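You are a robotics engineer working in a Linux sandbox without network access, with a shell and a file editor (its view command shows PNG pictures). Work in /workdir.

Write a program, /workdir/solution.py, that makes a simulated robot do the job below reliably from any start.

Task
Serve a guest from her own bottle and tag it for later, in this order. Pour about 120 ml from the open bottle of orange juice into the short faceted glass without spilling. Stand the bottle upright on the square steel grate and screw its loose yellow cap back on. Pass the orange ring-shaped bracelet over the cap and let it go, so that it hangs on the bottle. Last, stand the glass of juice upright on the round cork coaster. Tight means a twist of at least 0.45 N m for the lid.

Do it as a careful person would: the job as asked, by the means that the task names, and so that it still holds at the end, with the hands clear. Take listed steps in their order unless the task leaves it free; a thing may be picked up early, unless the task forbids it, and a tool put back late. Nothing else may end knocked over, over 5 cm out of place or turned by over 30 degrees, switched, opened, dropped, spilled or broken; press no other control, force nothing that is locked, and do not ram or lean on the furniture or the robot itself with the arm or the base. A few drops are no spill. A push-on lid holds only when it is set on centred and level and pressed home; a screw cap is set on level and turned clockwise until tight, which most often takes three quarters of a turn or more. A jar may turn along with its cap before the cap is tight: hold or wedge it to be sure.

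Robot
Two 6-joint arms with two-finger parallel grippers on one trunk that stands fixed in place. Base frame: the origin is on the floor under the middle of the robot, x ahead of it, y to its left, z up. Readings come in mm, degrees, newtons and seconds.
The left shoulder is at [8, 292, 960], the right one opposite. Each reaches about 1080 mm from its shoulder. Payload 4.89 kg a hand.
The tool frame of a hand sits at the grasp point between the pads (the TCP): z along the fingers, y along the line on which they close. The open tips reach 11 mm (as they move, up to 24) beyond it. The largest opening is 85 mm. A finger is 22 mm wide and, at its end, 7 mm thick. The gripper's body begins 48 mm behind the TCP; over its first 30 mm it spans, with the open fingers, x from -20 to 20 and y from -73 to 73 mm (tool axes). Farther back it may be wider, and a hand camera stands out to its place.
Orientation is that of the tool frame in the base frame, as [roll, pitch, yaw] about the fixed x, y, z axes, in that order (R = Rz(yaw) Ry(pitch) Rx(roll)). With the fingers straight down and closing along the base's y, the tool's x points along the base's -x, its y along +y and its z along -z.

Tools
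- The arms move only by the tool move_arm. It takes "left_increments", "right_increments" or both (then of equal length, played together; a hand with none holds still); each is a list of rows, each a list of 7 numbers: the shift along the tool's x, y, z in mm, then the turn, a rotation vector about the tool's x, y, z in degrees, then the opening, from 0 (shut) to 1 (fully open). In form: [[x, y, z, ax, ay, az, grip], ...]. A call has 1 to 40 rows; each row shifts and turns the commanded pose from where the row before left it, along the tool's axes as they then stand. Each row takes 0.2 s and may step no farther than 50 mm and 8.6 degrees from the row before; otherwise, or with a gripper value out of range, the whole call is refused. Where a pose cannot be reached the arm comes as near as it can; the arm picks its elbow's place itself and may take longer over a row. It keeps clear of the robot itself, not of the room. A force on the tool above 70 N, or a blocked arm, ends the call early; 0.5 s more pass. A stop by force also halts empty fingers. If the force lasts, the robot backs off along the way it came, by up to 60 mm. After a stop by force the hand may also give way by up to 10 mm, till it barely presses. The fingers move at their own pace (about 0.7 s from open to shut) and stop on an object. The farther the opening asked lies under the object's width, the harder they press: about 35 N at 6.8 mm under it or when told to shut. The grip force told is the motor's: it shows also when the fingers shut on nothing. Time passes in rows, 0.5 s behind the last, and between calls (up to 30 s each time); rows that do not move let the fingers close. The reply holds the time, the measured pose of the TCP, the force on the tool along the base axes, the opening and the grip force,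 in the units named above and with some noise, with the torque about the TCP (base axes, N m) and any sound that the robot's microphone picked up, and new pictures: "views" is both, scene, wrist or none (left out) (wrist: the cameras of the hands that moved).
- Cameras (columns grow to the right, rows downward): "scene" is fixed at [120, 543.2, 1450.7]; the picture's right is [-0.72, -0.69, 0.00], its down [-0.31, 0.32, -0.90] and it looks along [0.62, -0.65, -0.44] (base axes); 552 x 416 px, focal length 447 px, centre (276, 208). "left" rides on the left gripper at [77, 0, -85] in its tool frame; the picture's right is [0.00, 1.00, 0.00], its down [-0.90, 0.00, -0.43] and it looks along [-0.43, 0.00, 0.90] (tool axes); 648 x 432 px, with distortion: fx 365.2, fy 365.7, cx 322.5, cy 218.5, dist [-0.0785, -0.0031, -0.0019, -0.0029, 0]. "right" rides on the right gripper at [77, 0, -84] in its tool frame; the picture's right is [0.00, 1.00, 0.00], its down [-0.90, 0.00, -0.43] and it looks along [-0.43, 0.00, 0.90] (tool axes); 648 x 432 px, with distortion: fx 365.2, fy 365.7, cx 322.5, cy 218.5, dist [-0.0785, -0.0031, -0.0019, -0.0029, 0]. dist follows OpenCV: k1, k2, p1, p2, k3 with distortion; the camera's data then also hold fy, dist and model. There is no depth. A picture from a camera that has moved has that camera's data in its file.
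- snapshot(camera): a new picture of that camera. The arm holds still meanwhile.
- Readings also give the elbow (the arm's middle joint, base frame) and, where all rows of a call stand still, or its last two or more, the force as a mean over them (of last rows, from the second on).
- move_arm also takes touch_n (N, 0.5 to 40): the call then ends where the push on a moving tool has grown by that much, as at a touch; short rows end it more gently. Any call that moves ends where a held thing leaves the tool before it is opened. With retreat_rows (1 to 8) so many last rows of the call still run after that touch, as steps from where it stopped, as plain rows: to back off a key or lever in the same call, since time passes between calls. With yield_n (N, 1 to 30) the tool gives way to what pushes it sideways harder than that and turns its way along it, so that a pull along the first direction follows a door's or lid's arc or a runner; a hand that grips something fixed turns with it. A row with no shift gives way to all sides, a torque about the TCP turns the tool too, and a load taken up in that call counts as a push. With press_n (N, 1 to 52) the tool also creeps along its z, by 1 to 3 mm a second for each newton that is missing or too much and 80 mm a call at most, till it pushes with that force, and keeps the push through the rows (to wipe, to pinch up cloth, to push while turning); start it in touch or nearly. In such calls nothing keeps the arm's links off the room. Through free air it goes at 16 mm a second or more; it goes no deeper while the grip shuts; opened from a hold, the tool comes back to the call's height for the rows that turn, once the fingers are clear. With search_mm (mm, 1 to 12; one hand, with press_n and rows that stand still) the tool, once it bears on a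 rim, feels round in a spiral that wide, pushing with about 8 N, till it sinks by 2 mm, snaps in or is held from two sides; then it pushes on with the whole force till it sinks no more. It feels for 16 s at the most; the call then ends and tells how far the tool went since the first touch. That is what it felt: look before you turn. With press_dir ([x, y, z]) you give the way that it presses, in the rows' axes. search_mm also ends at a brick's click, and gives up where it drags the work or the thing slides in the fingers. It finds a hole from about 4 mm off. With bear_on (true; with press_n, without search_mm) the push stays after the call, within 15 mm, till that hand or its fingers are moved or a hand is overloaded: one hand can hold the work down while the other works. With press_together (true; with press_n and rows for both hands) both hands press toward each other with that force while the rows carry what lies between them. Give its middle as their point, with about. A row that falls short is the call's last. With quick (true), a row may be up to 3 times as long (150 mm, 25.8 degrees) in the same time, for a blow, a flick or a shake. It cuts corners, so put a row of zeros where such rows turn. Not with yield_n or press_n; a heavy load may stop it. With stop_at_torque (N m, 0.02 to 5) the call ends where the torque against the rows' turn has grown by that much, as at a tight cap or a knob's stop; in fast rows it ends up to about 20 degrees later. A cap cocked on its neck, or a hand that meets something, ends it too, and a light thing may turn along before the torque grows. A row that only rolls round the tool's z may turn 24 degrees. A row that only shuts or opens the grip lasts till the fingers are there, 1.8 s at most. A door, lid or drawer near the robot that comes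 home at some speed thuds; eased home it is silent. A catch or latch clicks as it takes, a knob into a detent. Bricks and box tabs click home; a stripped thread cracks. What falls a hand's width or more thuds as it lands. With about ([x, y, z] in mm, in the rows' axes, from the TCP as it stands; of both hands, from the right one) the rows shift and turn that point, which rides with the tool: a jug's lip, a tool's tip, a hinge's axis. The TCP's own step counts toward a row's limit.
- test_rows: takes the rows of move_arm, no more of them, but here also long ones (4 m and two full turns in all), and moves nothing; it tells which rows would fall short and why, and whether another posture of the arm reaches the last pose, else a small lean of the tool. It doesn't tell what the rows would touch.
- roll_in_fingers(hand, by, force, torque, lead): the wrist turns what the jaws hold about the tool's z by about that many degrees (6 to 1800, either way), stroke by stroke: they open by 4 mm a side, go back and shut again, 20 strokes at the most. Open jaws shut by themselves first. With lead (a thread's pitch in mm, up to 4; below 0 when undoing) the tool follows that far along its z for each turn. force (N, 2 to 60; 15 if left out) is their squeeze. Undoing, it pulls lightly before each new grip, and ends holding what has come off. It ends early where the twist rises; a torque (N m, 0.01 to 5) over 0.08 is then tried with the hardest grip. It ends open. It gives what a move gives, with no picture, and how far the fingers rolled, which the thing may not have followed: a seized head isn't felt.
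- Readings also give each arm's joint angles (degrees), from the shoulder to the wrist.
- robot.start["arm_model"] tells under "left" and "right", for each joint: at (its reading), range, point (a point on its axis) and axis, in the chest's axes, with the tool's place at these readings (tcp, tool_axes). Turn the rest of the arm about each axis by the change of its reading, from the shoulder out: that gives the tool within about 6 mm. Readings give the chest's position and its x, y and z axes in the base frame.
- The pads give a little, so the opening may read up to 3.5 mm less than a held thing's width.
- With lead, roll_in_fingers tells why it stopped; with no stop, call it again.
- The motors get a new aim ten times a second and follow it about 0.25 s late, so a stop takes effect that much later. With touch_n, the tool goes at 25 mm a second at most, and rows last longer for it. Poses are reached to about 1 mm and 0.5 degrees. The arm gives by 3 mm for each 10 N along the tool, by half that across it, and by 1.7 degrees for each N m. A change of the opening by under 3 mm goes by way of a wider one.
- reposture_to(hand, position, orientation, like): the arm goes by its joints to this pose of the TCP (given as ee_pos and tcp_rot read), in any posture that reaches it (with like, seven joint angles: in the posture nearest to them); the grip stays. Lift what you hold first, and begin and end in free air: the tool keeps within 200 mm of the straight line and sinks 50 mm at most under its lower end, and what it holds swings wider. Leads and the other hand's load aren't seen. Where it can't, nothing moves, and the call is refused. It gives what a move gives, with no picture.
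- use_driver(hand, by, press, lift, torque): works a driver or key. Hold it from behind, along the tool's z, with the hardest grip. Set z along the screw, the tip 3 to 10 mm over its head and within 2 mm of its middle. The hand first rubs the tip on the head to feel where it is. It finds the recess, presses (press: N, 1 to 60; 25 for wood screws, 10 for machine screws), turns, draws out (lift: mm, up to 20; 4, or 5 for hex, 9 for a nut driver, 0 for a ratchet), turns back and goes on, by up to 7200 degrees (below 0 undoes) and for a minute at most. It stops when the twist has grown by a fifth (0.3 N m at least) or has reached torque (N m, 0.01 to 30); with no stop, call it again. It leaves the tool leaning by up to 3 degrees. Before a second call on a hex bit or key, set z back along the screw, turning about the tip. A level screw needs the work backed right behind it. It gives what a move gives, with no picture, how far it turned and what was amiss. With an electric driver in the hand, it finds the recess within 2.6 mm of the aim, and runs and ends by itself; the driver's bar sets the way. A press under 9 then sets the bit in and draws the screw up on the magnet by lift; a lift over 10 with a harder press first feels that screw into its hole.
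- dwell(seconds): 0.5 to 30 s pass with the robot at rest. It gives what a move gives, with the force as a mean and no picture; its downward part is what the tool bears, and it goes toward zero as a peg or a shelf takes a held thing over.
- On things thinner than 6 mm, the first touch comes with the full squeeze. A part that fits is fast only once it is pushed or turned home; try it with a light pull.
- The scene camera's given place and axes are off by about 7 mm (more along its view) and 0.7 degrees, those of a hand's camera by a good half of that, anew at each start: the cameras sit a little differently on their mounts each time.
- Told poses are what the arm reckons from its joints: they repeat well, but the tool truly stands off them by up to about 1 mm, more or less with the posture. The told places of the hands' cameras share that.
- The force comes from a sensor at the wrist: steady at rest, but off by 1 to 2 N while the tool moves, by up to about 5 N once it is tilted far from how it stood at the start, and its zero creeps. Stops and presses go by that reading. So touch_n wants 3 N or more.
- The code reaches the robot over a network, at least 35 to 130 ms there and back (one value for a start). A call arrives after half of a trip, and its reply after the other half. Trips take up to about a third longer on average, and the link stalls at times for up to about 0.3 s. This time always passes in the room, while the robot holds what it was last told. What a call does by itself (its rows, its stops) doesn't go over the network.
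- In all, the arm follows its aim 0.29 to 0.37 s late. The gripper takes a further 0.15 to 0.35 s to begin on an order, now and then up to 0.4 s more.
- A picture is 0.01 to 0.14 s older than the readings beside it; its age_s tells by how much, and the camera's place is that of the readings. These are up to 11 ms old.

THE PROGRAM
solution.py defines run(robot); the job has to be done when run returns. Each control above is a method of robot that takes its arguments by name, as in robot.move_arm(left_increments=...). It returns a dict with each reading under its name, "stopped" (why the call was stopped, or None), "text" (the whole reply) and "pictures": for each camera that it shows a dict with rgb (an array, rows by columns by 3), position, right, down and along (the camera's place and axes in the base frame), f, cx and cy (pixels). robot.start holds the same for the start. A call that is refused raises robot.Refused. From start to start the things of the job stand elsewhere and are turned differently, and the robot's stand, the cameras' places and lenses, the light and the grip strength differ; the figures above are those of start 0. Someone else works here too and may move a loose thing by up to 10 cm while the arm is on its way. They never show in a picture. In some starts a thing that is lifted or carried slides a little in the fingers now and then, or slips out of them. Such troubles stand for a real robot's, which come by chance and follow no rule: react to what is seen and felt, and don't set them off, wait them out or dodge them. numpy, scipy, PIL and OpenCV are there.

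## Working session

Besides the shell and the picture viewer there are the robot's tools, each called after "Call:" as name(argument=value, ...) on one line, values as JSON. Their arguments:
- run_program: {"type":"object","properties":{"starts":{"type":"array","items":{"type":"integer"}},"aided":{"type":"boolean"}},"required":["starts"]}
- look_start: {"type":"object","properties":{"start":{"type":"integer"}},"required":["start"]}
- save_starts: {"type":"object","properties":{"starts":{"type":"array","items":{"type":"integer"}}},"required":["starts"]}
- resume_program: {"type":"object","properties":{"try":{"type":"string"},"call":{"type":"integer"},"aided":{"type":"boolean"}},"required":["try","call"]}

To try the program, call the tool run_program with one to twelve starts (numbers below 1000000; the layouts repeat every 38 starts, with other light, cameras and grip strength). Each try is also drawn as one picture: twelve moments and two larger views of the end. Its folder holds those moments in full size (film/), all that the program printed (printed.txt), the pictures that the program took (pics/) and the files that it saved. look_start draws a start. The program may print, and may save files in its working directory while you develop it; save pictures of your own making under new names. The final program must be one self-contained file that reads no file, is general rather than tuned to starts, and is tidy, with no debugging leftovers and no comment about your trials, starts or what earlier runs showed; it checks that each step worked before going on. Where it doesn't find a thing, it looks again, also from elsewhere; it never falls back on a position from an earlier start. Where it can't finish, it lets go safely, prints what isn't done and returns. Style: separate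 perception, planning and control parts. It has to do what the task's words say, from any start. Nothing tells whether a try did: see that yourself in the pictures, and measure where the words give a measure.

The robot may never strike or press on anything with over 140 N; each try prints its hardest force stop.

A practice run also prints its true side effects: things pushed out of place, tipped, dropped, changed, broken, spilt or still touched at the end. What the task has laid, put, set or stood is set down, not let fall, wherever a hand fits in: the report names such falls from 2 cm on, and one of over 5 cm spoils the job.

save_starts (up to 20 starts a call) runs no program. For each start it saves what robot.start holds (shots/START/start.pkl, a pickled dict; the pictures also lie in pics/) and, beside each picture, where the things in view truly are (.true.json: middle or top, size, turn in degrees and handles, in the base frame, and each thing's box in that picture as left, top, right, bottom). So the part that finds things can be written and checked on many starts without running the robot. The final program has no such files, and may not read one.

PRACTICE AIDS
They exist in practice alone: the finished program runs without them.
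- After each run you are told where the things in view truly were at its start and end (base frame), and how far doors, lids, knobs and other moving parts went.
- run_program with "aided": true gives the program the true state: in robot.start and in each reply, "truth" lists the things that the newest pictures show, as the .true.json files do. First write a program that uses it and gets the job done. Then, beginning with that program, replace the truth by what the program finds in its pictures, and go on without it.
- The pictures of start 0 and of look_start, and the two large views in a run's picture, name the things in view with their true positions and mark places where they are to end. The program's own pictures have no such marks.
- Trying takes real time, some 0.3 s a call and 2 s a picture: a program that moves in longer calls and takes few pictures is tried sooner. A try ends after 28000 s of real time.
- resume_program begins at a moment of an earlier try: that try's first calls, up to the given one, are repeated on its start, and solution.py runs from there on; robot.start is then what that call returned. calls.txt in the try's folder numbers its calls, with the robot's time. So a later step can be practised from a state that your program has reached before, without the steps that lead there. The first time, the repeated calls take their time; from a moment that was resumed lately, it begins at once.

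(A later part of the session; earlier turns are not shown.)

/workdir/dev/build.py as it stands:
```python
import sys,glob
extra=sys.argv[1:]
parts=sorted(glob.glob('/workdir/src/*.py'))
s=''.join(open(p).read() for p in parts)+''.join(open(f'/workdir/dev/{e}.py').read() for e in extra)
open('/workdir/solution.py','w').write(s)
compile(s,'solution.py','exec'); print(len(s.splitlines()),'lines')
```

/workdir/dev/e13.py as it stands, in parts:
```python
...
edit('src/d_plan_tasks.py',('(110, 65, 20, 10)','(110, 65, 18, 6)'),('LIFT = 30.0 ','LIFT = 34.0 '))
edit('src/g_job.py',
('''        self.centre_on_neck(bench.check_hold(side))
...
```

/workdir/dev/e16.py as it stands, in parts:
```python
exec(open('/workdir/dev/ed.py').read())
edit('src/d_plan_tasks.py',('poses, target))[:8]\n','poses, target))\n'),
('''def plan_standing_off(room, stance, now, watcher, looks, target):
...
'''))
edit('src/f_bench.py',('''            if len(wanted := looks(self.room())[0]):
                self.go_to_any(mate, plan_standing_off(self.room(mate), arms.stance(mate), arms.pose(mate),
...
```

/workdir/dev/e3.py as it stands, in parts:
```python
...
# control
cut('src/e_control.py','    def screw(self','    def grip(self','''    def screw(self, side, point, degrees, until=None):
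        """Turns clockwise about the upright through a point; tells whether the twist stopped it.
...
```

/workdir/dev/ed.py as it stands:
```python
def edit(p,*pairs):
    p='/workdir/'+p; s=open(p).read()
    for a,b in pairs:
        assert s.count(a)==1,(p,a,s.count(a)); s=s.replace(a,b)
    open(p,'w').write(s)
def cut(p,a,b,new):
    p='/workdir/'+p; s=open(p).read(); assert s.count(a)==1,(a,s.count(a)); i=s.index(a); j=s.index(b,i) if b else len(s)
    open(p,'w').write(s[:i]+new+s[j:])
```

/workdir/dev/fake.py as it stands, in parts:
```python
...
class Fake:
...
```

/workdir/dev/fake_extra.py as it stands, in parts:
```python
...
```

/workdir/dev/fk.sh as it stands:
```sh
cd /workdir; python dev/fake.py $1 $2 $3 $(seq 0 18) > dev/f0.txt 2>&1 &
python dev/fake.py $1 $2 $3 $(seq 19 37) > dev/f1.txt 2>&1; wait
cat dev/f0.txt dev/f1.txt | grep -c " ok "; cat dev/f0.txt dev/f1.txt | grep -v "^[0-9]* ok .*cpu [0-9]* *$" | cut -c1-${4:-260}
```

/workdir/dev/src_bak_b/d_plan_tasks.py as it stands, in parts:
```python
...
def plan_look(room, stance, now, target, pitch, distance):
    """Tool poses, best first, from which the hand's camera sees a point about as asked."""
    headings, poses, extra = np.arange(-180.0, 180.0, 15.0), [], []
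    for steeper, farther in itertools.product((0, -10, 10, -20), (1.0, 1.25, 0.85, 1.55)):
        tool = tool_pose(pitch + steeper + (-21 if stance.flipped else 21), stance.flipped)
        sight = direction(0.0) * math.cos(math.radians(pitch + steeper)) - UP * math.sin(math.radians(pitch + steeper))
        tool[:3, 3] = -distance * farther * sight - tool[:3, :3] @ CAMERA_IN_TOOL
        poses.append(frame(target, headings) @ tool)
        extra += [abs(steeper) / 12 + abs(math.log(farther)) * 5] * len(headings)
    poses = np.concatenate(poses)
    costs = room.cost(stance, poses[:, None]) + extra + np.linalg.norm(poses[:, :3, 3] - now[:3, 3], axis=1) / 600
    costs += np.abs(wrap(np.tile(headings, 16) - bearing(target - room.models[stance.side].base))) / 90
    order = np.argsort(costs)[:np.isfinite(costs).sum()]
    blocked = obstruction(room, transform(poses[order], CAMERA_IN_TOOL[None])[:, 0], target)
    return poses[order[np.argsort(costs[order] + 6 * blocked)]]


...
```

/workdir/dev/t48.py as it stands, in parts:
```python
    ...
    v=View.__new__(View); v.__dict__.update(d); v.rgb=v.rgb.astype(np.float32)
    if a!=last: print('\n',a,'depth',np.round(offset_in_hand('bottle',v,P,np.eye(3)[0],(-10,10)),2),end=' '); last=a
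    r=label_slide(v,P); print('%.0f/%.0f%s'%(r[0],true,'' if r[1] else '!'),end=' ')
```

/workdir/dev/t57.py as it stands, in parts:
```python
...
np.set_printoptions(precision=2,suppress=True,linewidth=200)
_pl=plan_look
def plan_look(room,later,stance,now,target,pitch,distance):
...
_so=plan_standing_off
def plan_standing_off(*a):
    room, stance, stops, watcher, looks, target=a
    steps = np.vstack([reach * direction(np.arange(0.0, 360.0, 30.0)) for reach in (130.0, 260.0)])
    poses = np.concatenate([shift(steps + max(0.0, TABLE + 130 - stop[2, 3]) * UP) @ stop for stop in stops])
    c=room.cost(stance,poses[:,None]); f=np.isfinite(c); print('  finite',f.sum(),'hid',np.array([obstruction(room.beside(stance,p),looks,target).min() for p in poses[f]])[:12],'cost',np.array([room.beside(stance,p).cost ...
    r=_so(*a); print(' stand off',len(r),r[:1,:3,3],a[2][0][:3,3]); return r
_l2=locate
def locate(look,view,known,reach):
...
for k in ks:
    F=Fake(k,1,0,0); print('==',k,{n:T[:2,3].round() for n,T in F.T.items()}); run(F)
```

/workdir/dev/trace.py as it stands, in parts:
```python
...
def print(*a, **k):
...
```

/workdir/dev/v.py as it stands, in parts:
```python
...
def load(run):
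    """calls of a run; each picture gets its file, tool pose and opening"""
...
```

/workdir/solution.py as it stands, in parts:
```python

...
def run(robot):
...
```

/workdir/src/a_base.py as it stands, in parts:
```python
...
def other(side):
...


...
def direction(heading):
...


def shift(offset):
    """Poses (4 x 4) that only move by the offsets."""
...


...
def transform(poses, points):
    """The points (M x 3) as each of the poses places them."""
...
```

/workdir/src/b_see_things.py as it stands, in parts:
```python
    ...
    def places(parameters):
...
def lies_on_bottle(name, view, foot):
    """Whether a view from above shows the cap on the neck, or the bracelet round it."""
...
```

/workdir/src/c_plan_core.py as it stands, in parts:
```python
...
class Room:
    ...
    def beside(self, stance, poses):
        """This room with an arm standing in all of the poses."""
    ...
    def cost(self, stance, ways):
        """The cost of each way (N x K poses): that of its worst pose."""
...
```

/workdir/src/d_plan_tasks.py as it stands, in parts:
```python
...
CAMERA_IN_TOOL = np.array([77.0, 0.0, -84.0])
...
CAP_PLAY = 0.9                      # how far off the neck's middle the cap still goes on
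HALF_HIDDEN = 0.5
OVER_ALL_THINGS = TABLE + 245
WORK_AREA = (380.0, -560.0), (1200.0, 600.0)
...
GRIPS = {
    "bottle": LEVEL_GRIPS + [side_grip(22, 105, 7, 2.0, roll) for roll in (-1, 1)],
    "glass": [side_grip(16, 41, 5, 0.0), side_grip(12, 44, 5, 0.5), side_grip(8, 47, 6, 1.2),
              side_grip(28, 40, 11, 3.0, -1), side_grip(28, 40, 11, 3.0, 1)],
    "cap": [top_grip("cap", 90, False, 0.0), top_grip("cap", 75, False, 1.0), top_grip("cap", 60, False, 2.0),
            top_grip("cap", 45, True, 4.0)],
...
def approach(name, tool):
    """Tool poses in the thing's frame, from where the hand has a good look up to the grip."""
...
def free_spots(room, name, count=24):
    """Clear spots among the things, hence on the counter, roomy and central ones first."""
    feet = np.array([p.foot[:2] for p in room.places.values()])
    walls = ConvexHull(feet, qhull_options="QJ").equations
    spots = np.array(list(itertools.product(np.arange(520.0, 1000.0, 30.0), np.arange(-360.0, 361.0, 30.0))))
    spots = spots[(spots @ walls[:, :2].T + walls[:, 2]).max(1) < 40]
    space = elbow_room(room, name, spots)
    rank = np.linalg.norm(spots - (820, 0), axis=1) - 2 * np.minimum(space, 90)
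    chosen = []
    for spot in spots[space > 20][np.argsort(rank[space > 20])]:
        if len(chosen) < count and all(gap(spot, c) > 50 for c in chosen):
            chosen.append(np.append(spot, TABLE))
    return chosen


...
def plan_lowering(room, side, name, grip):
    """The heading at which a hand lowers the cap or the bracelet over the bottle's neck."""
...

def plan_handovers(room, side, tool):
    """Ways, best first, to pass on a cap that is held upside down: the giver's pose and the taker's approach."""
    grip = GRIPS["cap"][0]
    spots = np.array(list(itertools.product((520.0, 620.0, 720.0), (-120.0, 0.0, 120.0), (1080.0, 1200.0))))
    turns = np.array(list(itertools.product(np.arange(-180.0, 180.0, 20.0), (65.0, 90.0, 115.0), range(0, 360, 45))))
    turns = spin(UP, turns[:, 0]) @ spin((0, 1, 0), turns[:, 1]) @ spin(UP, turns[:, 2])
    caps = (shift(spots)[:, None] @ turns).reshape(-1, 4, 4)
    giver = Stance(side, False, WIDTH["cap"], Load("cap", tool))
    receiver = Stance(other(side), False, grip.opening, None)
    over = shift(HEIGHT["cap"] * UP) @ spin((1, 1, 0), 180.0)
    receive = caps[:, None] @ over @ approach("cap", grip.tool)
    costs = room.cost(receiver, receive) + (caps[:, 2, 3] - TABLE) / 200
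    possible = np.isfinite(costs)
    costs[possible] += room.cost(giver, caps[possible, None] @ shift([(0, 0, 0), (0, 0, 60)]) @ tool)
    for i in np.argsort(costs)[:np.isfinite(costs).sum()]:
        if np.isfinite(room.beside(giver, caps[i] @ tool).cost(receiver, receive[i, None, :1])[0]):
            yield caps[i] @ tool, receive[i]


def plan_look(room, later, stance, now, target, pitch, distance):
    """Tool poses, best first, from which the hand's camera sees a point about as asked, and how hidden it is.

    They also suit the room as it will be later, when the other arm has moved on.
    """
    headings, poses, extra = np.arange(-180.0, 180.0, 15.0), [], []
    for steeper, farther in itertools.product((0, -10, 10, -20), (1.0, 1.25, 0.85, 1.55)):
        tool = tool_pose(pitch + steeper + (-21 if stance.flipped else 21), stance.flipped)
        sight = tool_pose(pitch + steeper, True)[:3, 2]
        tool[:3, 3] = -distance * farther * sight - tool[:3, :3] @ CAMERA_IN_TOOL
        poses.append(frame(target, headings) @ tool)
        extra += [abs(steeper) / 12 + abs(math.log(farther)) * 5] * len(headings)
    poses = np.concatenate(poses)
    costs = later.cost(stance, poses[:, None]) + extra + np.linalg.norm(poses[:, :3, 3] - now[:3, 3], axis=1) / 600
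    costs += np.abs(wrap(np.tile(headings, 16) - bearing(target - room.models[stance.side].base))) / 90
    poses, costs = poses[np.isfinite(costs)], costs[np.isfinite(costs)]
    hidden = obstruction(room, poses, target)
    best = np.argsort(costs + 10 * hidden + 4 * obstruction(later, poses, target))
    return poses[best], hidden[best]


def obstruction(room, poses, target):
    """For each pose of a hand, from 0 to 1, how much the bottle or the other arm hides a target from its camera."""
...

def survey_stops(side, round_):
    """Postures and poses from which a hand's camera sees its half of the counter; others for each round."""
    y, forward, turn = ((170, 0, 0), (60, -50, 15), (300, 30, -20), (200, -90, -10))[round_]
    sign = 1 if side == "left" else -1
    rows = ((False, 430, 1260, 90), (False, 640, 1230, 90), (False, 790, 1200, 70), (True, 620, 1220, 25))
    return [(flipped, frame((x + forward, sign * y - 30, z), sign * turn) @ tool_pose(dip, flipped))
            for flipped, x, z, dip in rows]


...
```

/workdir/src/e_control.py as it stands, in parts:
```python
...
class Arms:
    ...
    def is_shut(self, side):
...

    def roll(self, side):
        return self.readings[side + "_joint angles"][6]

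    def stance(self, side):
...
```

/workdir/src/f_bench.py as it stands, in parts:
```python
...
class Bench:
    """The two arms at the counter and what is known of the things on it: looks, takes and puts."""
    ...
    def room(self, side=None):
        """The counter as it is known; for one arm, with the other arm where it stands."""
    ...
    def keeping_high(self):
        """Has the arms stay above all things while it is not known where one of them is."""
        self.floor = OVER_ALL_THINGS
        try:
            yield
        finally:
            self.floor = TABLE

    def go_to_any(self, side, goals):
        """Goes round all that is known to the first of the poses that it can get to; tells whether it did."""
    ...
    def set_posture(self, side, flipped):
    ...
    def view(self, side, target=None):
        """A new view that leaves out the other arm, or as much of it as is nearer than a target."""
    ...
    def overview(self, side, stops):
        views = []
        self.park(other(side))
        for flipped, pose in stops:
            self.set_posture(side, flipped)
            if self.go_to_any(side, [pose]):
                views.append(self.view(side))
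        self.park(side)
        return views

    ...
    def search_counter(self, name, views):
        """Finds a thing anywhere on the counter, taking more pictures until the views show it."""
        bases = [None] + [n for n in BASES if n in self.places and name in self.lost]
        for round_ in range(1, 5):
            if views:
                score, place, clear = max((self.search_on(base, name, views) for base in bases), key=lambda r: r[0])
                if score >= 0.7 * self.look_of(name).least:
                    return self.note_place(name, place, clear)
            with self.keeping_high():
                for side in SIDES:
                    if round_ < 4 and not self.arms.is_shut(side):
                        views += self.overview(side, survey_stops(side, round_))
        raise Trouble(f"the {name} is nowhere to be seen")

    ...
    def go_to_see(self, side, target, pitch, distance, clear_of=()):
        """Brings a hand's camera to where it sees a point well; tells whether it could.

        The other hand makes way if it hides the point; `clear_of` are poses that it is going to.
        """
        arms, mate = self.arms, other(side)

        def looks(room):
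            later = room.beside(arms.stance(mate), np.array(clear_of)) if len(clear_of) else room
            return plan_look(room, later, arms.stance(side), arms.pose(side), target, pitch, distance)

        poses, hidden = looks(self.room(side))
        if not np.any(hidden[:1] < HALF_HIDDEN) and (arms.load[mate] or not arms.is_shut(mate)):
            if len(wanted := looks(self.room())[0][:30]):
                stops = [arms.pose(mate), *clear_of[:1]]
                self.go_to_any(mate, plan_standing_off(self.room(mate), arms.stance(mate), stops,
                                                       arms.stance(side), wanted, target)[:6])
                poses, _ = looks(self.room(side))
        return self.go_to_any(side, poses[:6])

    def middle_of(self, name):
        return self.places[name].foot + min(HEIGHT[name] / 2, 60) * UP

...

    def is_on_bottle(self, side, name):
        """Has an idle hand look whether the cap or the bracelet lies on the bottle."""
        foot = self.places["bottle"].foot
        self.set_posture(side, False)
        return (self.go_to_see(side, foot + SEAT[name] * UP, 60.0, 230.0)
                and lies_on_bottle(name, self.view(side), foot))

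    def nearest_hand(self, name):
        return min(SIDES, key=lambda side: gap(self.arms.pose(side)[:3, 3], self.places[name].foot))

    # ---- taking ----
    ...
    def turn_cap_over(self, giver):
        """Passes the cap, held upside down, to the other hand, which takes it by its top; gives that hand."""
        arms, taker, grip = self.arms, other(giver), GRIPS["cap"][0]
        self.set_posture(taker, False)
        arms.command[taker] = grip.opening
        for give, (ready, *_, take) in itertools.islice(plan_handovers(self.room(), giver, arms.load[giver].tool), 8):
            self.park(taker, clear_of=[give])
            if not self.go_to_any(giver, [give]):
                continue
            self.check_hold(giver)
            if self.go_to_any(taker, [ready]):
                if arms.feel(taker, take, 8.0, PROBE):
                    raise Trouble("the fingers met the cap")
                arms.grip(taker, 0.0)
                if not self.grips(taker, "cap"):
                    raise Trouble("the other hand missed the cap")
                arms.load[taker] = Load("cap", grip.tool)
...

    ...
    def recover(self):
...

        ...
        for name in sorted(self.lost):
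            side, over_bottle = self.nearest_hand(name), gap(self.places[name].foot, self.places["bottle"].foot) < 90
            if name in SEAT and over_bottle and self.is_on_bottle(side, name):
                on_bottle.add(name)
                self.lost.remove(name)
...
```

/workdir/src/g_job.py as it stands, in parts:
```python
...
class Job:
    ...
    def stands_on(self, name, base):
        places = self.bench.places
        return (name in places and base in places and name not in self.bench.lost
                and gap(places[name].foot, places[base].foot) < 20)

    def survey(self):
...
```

```bash
cd /workdir; cat > dev/e17.py <<'E'
exec(open('/workdir/dev/ed.py').read())
cut('src/d_plan_tasks.py','def plan_standing_off(','def survey_stops(','''def plan_standing_off(room, stance, stops):
    """Poses, nearest first, at which an arm can wait beside the stops on its way."""
    steps = np.vstack([reach * direction(np.arange(0.0, 360.0, 30.0)) for reach in (130.0, 260.0, 390.0)])
    poses = np.concatenate([shift(steps + max(0.0, TABLE + 130 - stop[2, 3]) * UP) @ stop for stop in stops])
    detour = sum(np.linalg.norm(poses[:, :3, 3] - stop[:3, 3], axis=1) for stop in stops)
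    costs = room.cost(stance, poses[:, None]) + detour / 200
    return poses[np.argsort(costs)[:np.isfinite(costs).sum()]]


''')
edit('src/d_plan_tasks.py',('HALF_HIDDEN = 0.5\n',''),
('''about as asked, and how hidden it is.

    They also suit the room as it will be later, when the other arm has moved on.
''','''about as asked.

    They also suit the room as it will be later, when the other arm has moved on.
'''),
('''    hidden = obstruction(room, poses, target)
    best = np.argsort(costs + 10 * hidden + 4 * obstruction(later, poses, target))
    return poses[best], hidden[best]
''','''    hidden = obstruction(room, poses, target)
    order = np.argsort(costs + 10 * hidden + 4 * obstruction(later, poses, target))
    return poses[order[hidden[order] < 0.5][:6]]
'''))
cut('src/f_bench.py','        poses, hidden = looks(self.room(side))','    def middle_of(','''        if self.go_to_any(side, looks(self.room(side))):
            return True
        if (arms.load[mate] or not arms.is_shut(mate)) and len(looks(self.room())):
            for pose in plan_standing_off(self.room(mate), arms.stance(mate), [arms.pose(mate), *clear_of[:1]]):
                if len(looks(self.room().beside(arms.stance(mate), pose))) and self.go_to_any(mate, [pose]):
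                    return self.go_to_any(side, looks(self.room(side)))
        return False

''')
s=open('/workdir/dev/t57.py').read()
i=s.index('_pl=plan_look'); j=s.index('_l2=locate')
s=s[:i]+'''_gs=Bench.go_to_see
def gs(b,side,target,pitch,distance,clear_of=()):
    m=b.arms.pose(other(side))[:3,3]; t=time.time(); r=_gs(b,side,target,pitch,distance,clear_of); m2=b.arms.pose(other(side))[:3,3]
    eye=transform(b.arms.pose(side),CAMERA_IN_TOOL[None])[0]
    if not r or gap(m,m2)>1: print(' see',side,target.round(),len(clear_of),r,'mate',m.round(),m2.round(),'d %.0f cpu %.1f'%(np.linalg.norm(eye-target),time.time()-t))
    return r
Bench.go_to_see=gs
'''+s[j:].replace(",{n:T[:2,3].round() for n,T in F.T.items()})",",end=' ')")
open('/workdir/dev/t57.py','w').write(s)
E
python dev/e17.py; (python dev/t57.py $(seq 0 18) > dev/f0.txt &  python dev/t57.py $(seq 19 37) > dev/f1.txt; wait); cat dev/f0.txt dev/f1.txt | cut -c1-190 | head -50
```

```text
== 0  see right [988. 199. 945.] 1 True mate [ 968.  -76. 1029.] [ 968.  314. 1030.] d 330 cpu 0.3
 see right [839. 300. 903.] 5 True mate [983. 198. 975.] [ 870.  263. 1030.] d 330 cpu 0.3
== 1 == 2 == 3 == 4 == 5 == 6  see right [926. 238. 945.] 1 True mate [ 935.  -96. 1029.] [ 870.   16. 1030.] d 511 cpu 0.3
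== 7 == 8 == 9  see right [879. 307. 903.] 5 True mate [863.  43. 975.] [ 863.  173. 1030.] d 511 cpu 0.3
== 10 == 11  see right [914. 276. 945.] 1 False mate [ 900.   12. 1029.] [ 914.  142. 1030.] d 897 cpu 1.4
 see right [914. 276. 945.] 0 True mate [ 914.  142. 1030.] [ 849.   29. 1030.] d 511 cpu 2.6
== 12 == 13  see right [939. 354. 945.] 1 True mate [ 833. -221. 1029.] [ 768. -109. 1030.] d 512 cpu 0.4
== 14 == 15 == 16 == 17 == 18 == 19  see right [879. 307. 945.] 1 True mate [1064.  149. 1029.] [ 987.  206. 1030.] d 330 cpu 0.3
 see right [1014.  505.  903.] 5 False mate [874. 308. 975.] [874. 308. 975.] d 1198 cpu 0.0
 see right [1014.  505.  903.] 0 False mate [874. 308. 975.] [874. 308. 975.] d 1198 cpu 0.0
 see right [1014.  505.  903.] 0 False mate [874. 308. 975.] [874. 308. 975.] d 1198 cpu 0.0
== 20  see right [988. 212. 903.] 5 True mate [1023.  -28.  974.] [1023.  102. 1030.] d 412 cpu 0.3
== 21 == 22  see left [1051. -154.  945.] 1 True mate [ 993.  -31. 1029.] [ 943. -160. 1030.] d 330 cpu 0.3
== 23 == 24 == 25 == 26 == 27  see right [775. 290. 903.] 5 True mate [891. 125. 975.] [ 826.  238. 1030.] d 330 cpu 0.3
== 28 == 29 == 30  see right [848. 223. 903.] 5 True mate [906.  32. 975.] [ 909.  112. 1030.] d 511 cpu 0.3
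== 31 == 32 == 33  see right [1069.  244.  903.] 5 True mate [931. 194. 978.] [ 935.  245. 1030.] d 512 cpu 0.3
== 34 == 35  see right [820. 335. 903.] 5 True mate [917.  85. 975.] [ 852.  197. 1030.] d 512 cpu 0.3
== 36 == 37 
```

```bash
cd /workdir; python - <<'E'
exec(open('/workdir/dev/ed.py').read())
edit('src/d_plan_tasks.py',("shift(steps + max(0.0, TABLE + 130 - stop[2, 3]) * UP) @ stop","shift(steps) @ stop"))
E
bash dev/fk.sh 1 0 0; bash dev/fk.sh 2 1 1 200 | grep -v " ok " 
```

```text
38
37
15 FAILED ml 0 t 1140 calls 450 cpu 38 ['push glass', 'hidden glass 0.4', 'hidden glass 0.4', 'hidden glass 0.4', 'hidden glass 0.4', 'hidden glass 0.4'] ['Setback: the glass is nowhere to be seen.', 
```

```bash
cd /workdir; sed -i 's/F=Fake(k,1,0,0)/F=Fake(k,*eval(__import__("os").environ.get("A","1,0,0")))/' dev/t57.py; A=2,1,1 python dev/t57.py 15 | sed 's/np.float64//g' | cut -c1-200 | head -14; python -c "
import pickle;L=pickle.load(open('/workdir/dev/layouts.pkl','rb'));print(L[15])"
```

```text
== 15 Setback: the left arm was the held thing left the tool.
Setback: the cap cannot be brought over the bottle.
{'bottle': ([930.0, -71.0, 900.0], 99.0), 'glass': ([862.0, 238.0, 900.0], 141.0), 'grate': ([613.0, 186.0, 900.0], -17.0), 'ring': ([582.0, -360.0, 900.0], 138.0), 'coaster': ([445.0, 78.0, 900.0], 143.0), 'cap': ([600.0, -52.0, 900.0], 0.0)}
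```

```bash
cd /workdir; cat > dev/t58.py <<'E'
import sys
k=int(sys.argv[4]); A=[int(a) for a in sys.argv[1:4]]
__name__='x'; exec(open('/workdir/dev/fake.py').read())
SETBACKS=1
F=Fake(k,*A)
_sp=Bench.spot
def sp(b,side,name,slack=0.0):
    r=_sp(b,side,name,slack); print('spot',side,name,'%.1f'%r,b.latest[side].eye,F.T[name][:3,3],F.events[-1:]); return r
Bench.spot=sp
_sc=Bench.search_counter
def sc(b,name,views):
    print('search',name,len(views),{n:T[:2,3].round() for n,T in F.T.items()} if name=='glass' else ''); return _sc(b,name,views)
Bench.search_counter=sc
run(F)
E
python dev/t58.py 2 1 1 15 | cut -c1-260 | head -30
```

```text
search bottle 8 
search grate 8 
search coaster 8 
search cap 8 
search ring 8 
search glass 8 {'bottle': array([930., -71.]), 'glass': array([862., 238.]), 'grate': array([613., 186.]), 'ring': array([ 582., -360.]), 'coaster': array([445.,  78.]), 'cap': array([600., -52.])}
spot right bottle 0.1 [ 727.  -104.1 1120.8] [930. -71. 900.] []
spot right bottle 0.4 [ 776.3  -96.3 1070.8] [930. -71. 900.] []
spot left glass 0.1 [ 617.   303.1 1157.3] [862. 238. 900.] []
spot left glass inf [ 620.9  280.  1087. ] [879.9 145.4 900. ] ['hidden glass 0.4']
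spot left glass inf [ 617.2  303.2 1157.3] [879.9 145.4 900. ] ['hidden glass 0.4']
search glass 2 {'bottle': array([884., 114.]), 'glass': array([880., 145.]), 'grate': array([613., 186.]), 'ring': array([ 582., -360.]), 'coaster': array([445.,  78.]), 'cap': array([600., -52.])}
Setback: the glass is nowhere to be seen.
spot right bottle 0.5 [ 726.4  -19.1 1120.2] [883.8 113.9 900. ] ['hidden glass 0.4']
spot right bottle 0.3 [ 726.4  -19.1 1120.2] [883.8 113.9 900. ] ['hidden glass 0.4']
spot right bottle 0.5 [ 764.8   13.3 1070.8] [883.8 113.9 900. ] ['hidden glass 0.4']
spot left glass inf [ 617.2  303.2 1157.3] [879.9 145.4 900. ] ['hidden glass 0.4']
search glass 2 {'bottle': array([884., 114.]), 'glass': array([880., 145.]), 'grate': array([613., 186.]), 'ring': array([ 582., -360.]), 'coaster': array([445.,  78.]), 'cap': array([600., -52.])}
Setback: the glass is nowhere to be seen.
spot right bottle 1.5 [ 726.1  -19.1 1120.2] [883.8 113.9 900. ] ['hidden glass 0.4']
Not done: pour the juice.
Not done: stand the bottle on the grate.
Not done: set the cap on.
Not done: screw the cap tight.
Not done: hang the bracelet on the bottle.
Not done: stand the glass on the coaster.
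```

```bash
cd /workdir; cat > dev/e18.py <<'E'
exec(open('/workdir/dev/ed.py').read())
edit('src/f_bench.py',
('''        """Has the arms stay above all things while it is not known where one of them is."""
        self.floor = OVER_ALL_THINGS
''','''        """Raises the hands and keeps them above all things, while it is not known where one of them is."""
        for side in filter(self.arms.is_mobile, SIDES):
            if (missing := OVER_ALL_THINGS + 110 - self.arms.pose(side)[2, 3]) > 30:
                self.go_to_any(side, shift(np.outer((1.0, 0.7, 0.4), missing * UP)) @ self.arms.pose(side))
        self.floor = OVER_ALL_THINGS
'''),
("if (arms.load[mate] or not arms.is_shut(mate)) and len(","if arms.is_mobile(mate) and len("),
("bases = [None] + [n for n in BASES if n in self.places and name in self.lost]","bases = [None] + [n for n in BASES if name in self.lost - set(BASES)]"),
('''        views = []
        for hand, pitch, distance in''','''        views = []
        self.lost.add(name)
        for hand, pitch, distance in'''),
('''            side, over_bottle = self.nearest_hand(name), gap(self.places[name].foot, self.places["bottle"].foot) < 90
            if name in SEAT and over_bottle and self.is_on_bottle(side, name):
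''','''            side = self.nearest_hand(name)
            if name in SEAT and self.is_on_bottle(side, name):
'''),
('''        """Has an idle hand look whether the cap or the bracelet lies on the bottle."""
        foot = self.places["bottle"].foot
        self.set_posture(side, False)
        return (self.go_to_see(side, foot + SEAT[name] * UP, 60.0, 230.0)
                and lies_on_bottle(name, self.view(side), foot))
''','''        """Has an idle hand look whether the cap or the bracelet, if it fell near the bottle, lies on it."""
        bottle = self.places.get("bottle")
        if bottle is None or gap(bottle.foot, self.places[name].foot) > 90:
            return False
        self.set_posture(side, False)
        return (self.go_to_see(side, bottle.foot + SEAT[name] * UP, 60.0, 230.0)
                and lies_on_bottle(name, self.view(side), bottle.foot))
'''),
('''        return min(SIDES, key=lambda side: gap(self.arms.pose(side)[:3, 3], self.places[name].foot))
''','''        """The idle hand that is nearest to a thing."""
        arms = self.arms
        return min(SIDES, key=lambda side: (arms.is_shut(side), gap(arms.pose(side)[:3, 3], self.places[name].foot)))
'''),
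('    def is_on_bottle(','    def is_on_bottle('),
)
edit('src/e_control.py',('''    def roll(self, side):''','''    def is_mobile(self, side):
        """Whether a hand is free to move: it is not shut on a thing that stands."""
        return bool(self.load[side]) or not self.is_shut(side)

    def roll(self, side):'''))
edit('src/g_job.py',('''        places = self.bench.places
        return (name in places and base in places and name not in self.bench.lost
                and gap(places[name].foot, places[base].foot) < 20)
''','''        places = self.bench.places
        return {name, base} <= places.keys() - self.bench.lost and gap(places[name].foot, places[base].foot) < 20
'''))
E
python dev/e18.py; python dev/t58.py 2 1 1 15 | cut -c1-160 | head -16 | tail -6;  bash dev/fk.sh 3 1 1 200 | grep -v " ok " 
```

```text
spot left glass inf [ 617.2  303.2 1157.3] [879.9 145.4 900. ] ['hidden glass 0.4']
search glass 2 {'bottle': array([884., 114.]), 'glass': array([880., 145.]), 'grate': array([613., 186.]), 'ring': array([ 582., -360.]), 'coaster': array([445.
spot left glass 0.5 [ 603.1  219.4 1110.1] [879.9 145.4 900. ] ['hidden glass 0.4']
spot left glass 1.2 [ 635.3  145.3 1087. ] [879.9 145.4 900. ] ['hidden glass 0.4']
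spot left grate 0.2 [ 387.4  246.4 1140.5] [613. 186. 900.] ['hidden glass 0.4']
spot right bottle 0.8 [ 468.3   40.1 1134.2] [613.5 186.3 914. ] ['hidden glass 0.4']
37
19 FAILED ml 121 t 256 calls 112 cpu 6 ['drop cap', 'upside'] ['Setback: the left arm was the held thing left the tool.', 'Setback: the cap cannot be brought over the bottle.', 'Setback: there is no r
```

```bash
cd /workdir; grep "^19" dev/f1.txt | cut -c1-600; grep -c "cannot be brought" dev/f0.txt dev/f1.txt; python -c "
import pickle;L=pickle.load(open('/workdir/dev/layouts.pkl','rb'));print(L[19])"; python dev/t58.py 3 1 1 19 | cut -c1-160 | tail -22 | head -12
```

```text
19 FAILED ml 121 t 256 calls 112 cpu 6 ['drop cap', 'upside'] ['Setback: the left arm was the held thing left the tool.', 'Setback: the cap cannot be brought over the bottle.', 'Setback: there is no room to set the cap down.', 'Setback: there is no room to set the cap down.', 'Setback: there is no room to set the cap down.']
dev/f0.txt:2
dev/f1.txt:1
{'bottle': ([1064.0, 148.0, 900.0], -14.0), 'glass': ([879.0, 307.0, 900.0], -139.0), 'grate': ([649.0, 224.0, 900.0], -150.0), 'ring': ([1041.0, -25.0, 900.0], 62.0), 'coaster': ([1014.0, 505.0, 900.0], 81.0), 'cap': ([812.0, 132.0, 900.0], 0.0)}
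search coaster 8 
search cap 8 
search ring 8 
search glass 8 {'bottle': array([1064.,  148.]), 'glass': array([879., 307.]), 'grate': array([649., 224.]), 'ring': array([1041.,  -25.]), 'coaster': array([10
spot left bottle 1.1 [ 861.7  198.1 1122.3] [1064.  148.  900.] []
spot left bottle 0.5 [ 909.9  187.  1072.3] [1064.  148.  900.] []
spot right glass 0.6 [ 578.7  226.9 1058.8] [879. 307. 900.] []
spot right glass 0.6 [ 666.9  185.1 1087.9] [879. 307. 900.] []
spot right grate 0.4 [ 554.1   60.1 1178.2] [649. 224. 900.] []
spot left bottle 0.7 [ 452.4  295.3 1135.7] [648.  223.4 914. ] []
spot left cap 0.7 [ 875.5  207.5 1062.5] [812. 132. 900.] []
spot left cap 0.8 [ 874.8  207.7 1022.5] [812. 132. 900.] []
```

```bash
cd /workdir; cat > dev/e19.py <<'E'
exec(open('/workdir/dev/ed.py').read())
edit('src/d_plan_tasks.py',
('''def plan_handovers(room, side, tool):
    """Ways, best first, to pass on a cap that is held upside down: the giver's pose and the taker's approach."""
    grip = GRIPS["cap"][0]
''','''def plan_taking_over(room, side):
    """The steep grip on the cap with which a hand best gets it over the bottle."""
    return min(GRIPS["cap"][:3], key=lambda grip: grip.cost + plan_lowering(room, side, "cap", grip).cost)


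def plan_handovers(room, side, tool, grip):
    """Ways, best first, to pass on a cap that is held upside down: the giver's pose and the taker's approach."""
'''),
('''    """Clear spots among the things, hence on the counter, roomy and central ones first."""
    feet = np.array([p.foot[:2] for p in room.places.values()])
''','''    """Clear spots among the things or between them and the robot's middle, roomy and central ones first."""
    feet = np.array([(600.0, 0.0)] + [p.foot[:2] for p in room.places.values()])
'''))
edit('src/f_bench.py',
('''        arms, taker, grip = self.arms, other(giver), GRIPS["cap"][0]
''','''        arms, taker = self.arms, other(giver)
        grip = plan_taking_over(self.room(), taker)
        handovers = plan_handovers(self.room(), giver, arms.load[giver].tool, grip)
'''),
("itertools.islice(plan_handovers(self.room(), giver, arms.load[giver].tool), 8)","itertools.islice(handovers, 8)"))
E
python dev/e19.py; bash dev/fk.sh 3 1 1 200 | grep -v " ok "; grep -c upside dev/f0.txt dev/f1.txt; grep -h -o "Setback: [^.]*" dev/f0.txt dev/f1.txt | sort | uniq -c; bash dev/fk.sh 4 2 2 200 | grep -v " ok "; grep -h -o "Setback: [^.]*" dev/f0.txt dev/f1.txt | sort | uniq -c;
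```

```text
38
dev/f0.txt:2
dev/f1.txt:1
      1 Setback: the bottle cannot be tipped over the glass
      4 Setback: the left arm was the held thing left the tool
     11 Setback: the right arm was the held thing left the tool
38
      1 Setback: the left arm has no free way
      5 Setback: the left arm was the held thing left the tool
     18 Setback: the right arm was the held thing left the tool
```

```bash
cd /workdir; python dev/build.py spy trace
```

```text
2406 lines
```

Call:
run_program(starts=[61,62,63,64,66,67,68,70,73,74,75,85], aided=true)

```text
start 61: the program ran to its end; ended at 371 s after 228 calls; force stops 0; side effects: none; picture: runs/018_start61/film.png
truly, at the start (base frame, mm): orange juice bottle middle [1042.0, -171.0, 1016.0], turned -117.0 degrees; faceted glass middle [933.0, 2.0, 945.0], turned -76.0 degrees; drip tray grate middle [682.0, 85.0, 907.0], turned 125.0 degrees; guest bracelet middle [708.0, -441.0, 907.0], turned -46.0 degrees; coaster middle [668.0, 260.0, 903.0], turned 21.0 degrees
truly, at the end (base frame, mm): orange juice bottle middle [683.0, 89.0, 1030.0], turned -56.0 degrees; faceted glass middle [666.0, 261.0, 951.0], turned -81.0 degrees; drip tray grate middle [682.0, 85.0, 907.0], turned 125.0 degrees; guest bracelet middle [680.0, 85.0, 1102.0], turned -16.0 degrees; coaster middle [668.0, 260.0, 903.0], turned 21.0 degrees; lid middle [683.0, 89.0, 1143.0], turned -102.0 degrees
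Setback: the right arm was stopped in row 19 (right hand): the held thing left the tool; the commanded pose is now the measured one.
 358 #221 ===== leave juice 110
calls 229 pics 92 wall 2129 cpu 20 sim 371.3

start 62: the program ran to its end; ended at 292 s after 211 calls; force stops 0; side effects: wristband is still touched; juice/cap is still touched; picture: runs/018_start62/film.png
truly, at the start (base frame, mm): orange juice bottle middle [992.0, -199.0, 1016.0], turned -137.0 degrees; faceted glass middle [921.0, 43.0, 945.0], turned 145.0 degrees; drip tray grate middle [439.0, 3.0, 907.0], turned 10.0 degrees; guest bracelet middle [653.0, -304.0, 907.0], turned -98.0 degrees; coaster middle [779.0, 314.0, 903.0], turned 1.0 degrees
truly, at the end (base frame, mm): orange juice bottle middle [440.0, 0.0, 1031.0], turned -139.0 degrees; faceted glass middle [921.0, 43.0, 945.0], turned 145.0 degrees; drip tray grate middle [439.0, 3.0, 907.0], turned 10.0 degrees; guest bracelet middle [591.0, 62.0, 933.0], turned -67.0 degrees; coaster middle [779.0, 314.0, 903.0], turned 1.0 degrees; lid middle [439.0, 0.0, 1143.0], turned 31.0 degrees
 282 #205 hold ring true-believed [-3.5 -1.3 -0.5] tilt 4/0  SLID?
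Setback: the right arm was stopped in row 14 (right hand): the arm was blocked (forearm on something outside); the commanded pose is now the measured one.
 285 #206 ===== leave juice 113
 289 #210 hold ring true-believed [-3.7 -1.  -0. ] tilt 4/0  SLID?
While letting go: the right arm was stopped in row 15 (right hand): the arm was blocked (forearm on something outside); the commanded pose is now the measured o
Not done: stand the bottle on the grate.
Not done: hang the bracelet on the bottle.
Not done: stand the glass on the coaster.
calls 212 pics 88 wall 1905 cpu 18 sim 292.3

start 63: the program ran to its end; ended at 350 s after 214 calls; force stops 0; side effects: none; picture: runs/018_start63/film.png
truly, at the start (base frame, mm): orange juice bottle middle [811.0, -33.0, 1016.0], turned 18.0 degrees; faceted glass middle [976.0, 58.0, 945.0], turned 127.0 degrees; drip tray grate middle [594.0, 10.0, 907.0], turned -90.0 degrees; guest bracelet middle [786.0, -314.0, 907.0], turned -156.0 degrees; coaster middle [584.0, 287.0, 903.0], turned -1.0 degrees; lid middle [564.0, -100.0, 907.0], turned -90.0 degrees
truly, at the end (base frame, mm): orange juice bottle middle [591.0, 9.0, 1030.0], turned 39.0 degrees; faceted glass middle [580.0, 285.0, 951.0], turned 141.0 degrees; drip tray grate middle [594.0, 10.0, 907.0], turned -90.0 degrees; guest bracelet middle [589.0, 8.0, 1101.0], turned -76.0 degrees; coaster middle [584.0, 287.0, 903.0], turned -1.0 degrees; lid middle [591.0, 9.0, 1143.0], turned -56.0 degrees
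 339 #208 ===== leave juice 112
calls 215 pics 86 wall 2021 cpu 20 sim 350.2

start 64: the program ran to its end; ended at 427 s after 265 calls; force stops 0; side effects: none; picture: runs/018_start64/film.png
truly, at the start (base frame, mm): orange juice bottle middle [811.0, -454.0, 1016.0], turned -154.0 degrees; faceted glass middle [946.0, 5.0, 945.0], turned 53.0 degrees; drip tray grate middle [647.0, -183.0, 907.0], turned -52.0 degrees; guest bracelet middle [596.0, -336.0, 907.0], turned -179.0 degrees; coaster middle [655.0, 0.0, 903.0], turned 34.0 degrees
truly, at the end (base frame, mm): orange juice bottle middle [640.0, -183.0, 1030.0], turned -136.0 degrees; faceted glass middle [651.0, -1.0, 951.0], turned 44.0 degrees; drip tray grate middle [647.0, -183.0, 907.0], turned -52.0 degrees; guest bracelet middle [641.0, -181.0, 1102.0], turned 148.0 degrees; coaster middle [655.0, 0.0, 903.0], turned 34.0 degrees; lid middle [640.0, -183.0, 1143.0], turned 32.0 degrees
Setback: the bracelet caught on the cap.
 281 #188 hold ring true-believed [-1.3  0.5 -1.2] tilt 5/0  SLID?
 300 #195 spot l bottle off 33.4 err [ 3.6 -4. ] yaw 1 MOVED?
 416 #259 ===== leave juice 119
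calls 266 pics 107 wall 2155 cpu 23 sim 426.5

start 66: the program ran to its end; ended at 331 s after 214 calls; force stops 0; side effects: none; picture: runs/018_start66/film.png
truly, at the start (base frame, mm): orange juice bottle middle [994.0, -37.0, 1016.0], turned -112.0 degrees; faceted glass middle [859.0, 224.0, 945.0], turned 18.0 degrees; drip tray grate middle [653.0, 183.0, 907.0], turned 91.0 degrees; guest bracelet middle [475.0, -262.0, 907.0], turned -81.0 degrees; coaster middle [438.0, 272.0, 903.0], turned -104.0 degrees; lid middle [600.0, 18.0, 907.0], turned -90.0 degrees
truly, at the end (base frame, mm): orange juice bottle middle [654.0, 181.0, 1030.0], turned -122.0 degrees; faceted glass middle [439.0, 272.0, 951.0], turned 53.0 degrees; drip tray grate middle [653.0, 183.0, 907.0], turned 91.0 degrees; guest bracelet middle [651.0, 180.0, 1100.0], turned -61.0 degrees; coaster middle [438.0, 272.0, 903.0], turned -104.0 degrees; lid middle [654.0, 181.0, 1143.0], turned 23.0 degrees
 320 #208 ===== leave juice 120
calls 215 pics 88 wall 1983 cpu 19 sim 330.6

start 67: the program ran to its end; ended at 366 s after 216 calls; force stops 0; side effects: none; picture: runs/018_start67/film.png
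truly, at the start (base frame, mm): orange juice bottle middle [928.0, -68.0, 1016.0], turned -64.0 degrees; faceted glass middle [1078.0, 271.0, 945.0], turned 148.0 degrees; drip tray grate middle [879.0, 177.0, 907.0], turned -140.0 degrees; guest bracelet middle [1005.0, -305.0, 907.0], turned 23.0 degrees; coaster middle [621.0, 171.0, 903.0], turned -42.0 degrees
truly, at the end (base frame, mm): orange juice bottle middle [882.0, 175.0, 1030.0], turned 21.0 degrees; faceted glass middle [618.0, 170.0, 951.0], turned 138.0 degrees; drip tray grate middle [879.0, 177.0, 907.0], turned -140.0 degrees; guest bracelet middle [884.0, 176.0, 1102.0], turned 97.0 degrees; coaster middle [621.0, 171.0, 903.0], turned -42.0 degrees; lid middle [882.0, 175.0, 1143.0], turned 28.0 degrees
truly, parts that move: lane six cup carrier slides from 0 (shut) to 607 (open) mm: 0 at the start, 0 to 0 on the way, 0 at the end; lane five cup carrier slides from 0 (shut) to 567 (open) mm: 0 at the start, 0 to 0 on the way, 0 at the end
 356 #210 ===== leave juice 114
calls 217 pics 80 wall 1799 cpu 17 sim 366.3

start 68: the program ran to its end; ended at 130 s after 65 calls; force stops 0; side effects: none; picture: runs/018_start68/film.png
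truly, at the start (base frame, mm): orange juice bottle middle [966.0, -384.0, 1016.0], turned 143.0 degrees; faceted glass middle [1021.0, 109.0, 945.0], turned 52.0 degrees; drip tray grate middle [730.0, -106.0, 907.0], turned -90.0 degrees; guest bracelet middle [566.0, -215.0, 907.0], turned 138.0 degrees; coaster middle [849.0, 223.0, 903.0], turned 59.0 degrees
truly, at the end (base frame, mm): orange juice bottle middle [966.0, -384.0, 1016.0], turned 143.0 degrees; faceted glass middle [1021.0, 109.0, 945.0], turned 52.0 degrees; drip tray grate middle [730.0, -106.0, 907.0], turned -90.0 degrees; guest bracelet middle [566.0, -215.0, 907.0], turned 138.0 degrees; coaster middle [849.0, 223.0, 903.0], turned 59.0 degrees
 123 #61 ===== leave juice 0
Not done: find the things.
Not done: pour the juice.
Not done: stand the bottle on the grate.
Not done: set the cap on.
Not done: screw the cap tight.
Not done: hang the bracelet on the bottle.
Not done: stand the glass on the coaster.
calls 66 pics 19 wall 329 cpu 31 sim 129.5

start 70: the program ran to its end; ended at 317 s after 216 calls; force stops 0; side effects: none; picture: runs/018_start70/film.png
truly, at the start (base frame, mm): orange juice bottle middle [987.0, -93.0, 1016.0], turned -75.0 degrees; faceted glass middle [917.0, 133.0, 945.0], turned -46.0 degrees; drip tray grate middle [647.0, -107.0, 907.0], turned 5.0 degrees; guest bracelet middle [936.0, -305.0, 907.0], turned 7.0 degrees; coaster middle [746.0, 237.0, 903.0], turned 8.0 degrees
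truly, at the end (base frame, mm): orange juice bottle middle [639.0, -108.0, 1030.0], turned -59.0 degrees; faceted glass middle [750.0, 234.0, 951.0], turned -60.0 degrees; drip tray grate middle [647.0, -107.0, 907.0], turned 5.0 degrees; guest bracelet middle [642.0, -107.0, 1101.0], turned 27.0 degrees; coaster middle [746.0, 237.0, 903.0], turned 8.0 degrees; lid middle [639.0, -108.0, 1143.0], turned -124.0 degrees
 158 #135 hold cap true-believed [-3.9  1.2 -0.8] tilt 0/0  SLID?
 170 #140 hold cap true-believed [ 3.5  1.8 -1. ] tilt 0/0  SLID?
 251 #182 hold ring true-believed [ 5.1  2.2 -0.1] tilt 0/0  SLID?
 257 #184 hold ring true-believed [ 4.1  3.1 -1.1] tilt 0/0  SLID?
 307 #210 ===== leave juice 113
calls 217 pics 88 wall 1967 cpu 19 sim 316.7

start 73: the program ran to its end; ended at 344 s after 217 calls; force stops 0; side effects: none; picture: runs/018_start73/film.png
truly, at the start (base frame, mm): orange juice bottle middle [812.0, -113.0, 1016.0], turned -79.0 degrees; faceted glass middle [921.0, 82.0, 945.0], turned -139.0 degrees; drip tray grate middle [617.0, 144.0, 907.0], turned -164.0 degrees; guest bracelet middle [787.0, -355.0, 907.0], turned 126.0 degrees; coaster middle [820.0, 336.0, 903.0], turned 115.0 degrees
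truly, at the end (base frame, mm): orange juice bottle middle [613.0, 143.0, 1030.0], turned -46.0 degrees; faceted glass middle [823.0, 338.0, 951.0], turned -109.0 degrees; drip tray grate middle [617.0, 144.0, 907.0], turned -164.0 degrees; guest bracelet middle [612.0, 144.0, 1100.0], turned 166.0 degrees; coaster middle [820.0, 336.0, 903.0], turned 115.0 degrees; lid middle [613.0, 143.0, 1143.0], turned 23.0 degrees
 332 #211 ===== leave juice 113
calls 218 pics 86 wall 1929 cpu 19 sim 344.3

start 74: the program ran to its end; ended at 331 s after 208 calls; force stops 0; side effects: none; picture: runs/018_start74/film.png
truly, at the start (base frame, mm): orange juice bottle middle [947.0, -69.0, 1016.0], turned -41.0 degrees; faceted glass middle [829.0, 3.0, 945.0], turned -170.0 degrees; drip tray grate middle [676.0, 286.0, 907.0], turned 16.0 degrees; guest bracelet middle [606.0, -403.0, 907.0], turned 107.0 degrees; coaster middle [465.0, 391.0, 903.0], turned -65.0 degrees; lid middle [600.0, -38.0, 907.0], turned -90.0 degrees
truly, at the end (base frame, mm): orange juice bottle middle [673.0, 284.0, 1030.0], turned -45.0 degrees; faceted glass middle [468.0, 389.0, 951.0], turned -136.0 degrees; drip tray grate middle [676.0, 286.0, 907.0], turned 16.0 degrees; guest bracelet middle [673.0, 286.0, 1100.0], turned 163.0 degrees; coaster middle [465.0, 391.0, 903.0], turned -65.0 degrees
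 321 #202 ===== leave juice 117
calls 209 pics 86 wall 2027 cpu 19 sim 331.1

start 75: the program ran to its end; ended at 322 s after 212 calls; force stops 0; side effects: none; picture: runs/018_start75/film.png
truly, at the start (base frame, mm): orange juice bottle middle [890.0, -41.0, 1016.0], turned 148.0 degrees; faceted glass middle [1024.0, 94.0, 945.0], turned 79.0 degrees; drip tray grate middle [686.0, -11.0, 907.0], turned -86.0 degrees; guest bracelet middle [659.0, -299.0, 907.0], turned -94.0 degrees; coaster middle [903.0, 76.0, 903.0], turned -1.0 degrees
truly, at the end (base frame, mm): orange juice bottle middle [688.0, -13.0, 1030.0], turned 147.0 degrees; faceted glass middle [901.0, 73.0, 951.0], turned 84.0 degrees; drip tray grate middle [686.0, -11.0, 907.0], turned -86.0 degrees; guest bracelet middle [685.0, -13.0, 1101.0], turned -72.0 degrees; coaster middle [903.0, 76.0, 903.0], turned -1.0 degrees
 311 #206 ===== leave juice 118
calls 213 pics 86 wall 1858 cpu 18 sim 321.7

start 85: the program ran to its end; ended at 334 s after 213 calls; force stops 0; side effects: none; picture: runs/018_start85/film.png
truly, at the start (base frame, mm): orange juice bottle middle [1059.0, -187.0, 1016.0], turned -52.0 degrees; faceted glass middle [866.0, 39.0, 945.0], turned -67.0 degrees; drip tray grate middle [671.0, 77.0, 907.0], turned 25.0 degrees; guest bracelet middle [770.0, -142.0, 907.0], turned 153.0 degrees; coaster middle [879.0, 306.0, 903.0], turned -97.0 degrees
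truly, at the end (base frame, mm): orange juice bottle middle [670.0, 76.0, 1030.0], turned -46.0 degrees; faceted glass middle [877.0, 305.0, 951.0], turned -23.0 degrees; drip tray grate middle [671.0, 77.0, 907.0], turned 25.0 degrees; guest bracelet middle [670.0, 77.0, 1102.0], turned -174.0 degrees; coaster middle [879.0, 306.0, 903.0], turned -97.0 degrees; lid middle [670.0, 76.0, 1143.0], turned -18.0 degrees
 303 #196 hold glass true-believed [ -0.9  -0.7 -10.8] tilt 2/0  SLID?
 314 #201 hold glass true-believed [ -0.6  -1.1 -11.4] tilt 1/0  SLID?
 323 #207 ===== leave juice 116
calls 214 pics 84 wall 1898 cpu 18 sim 334.2
```

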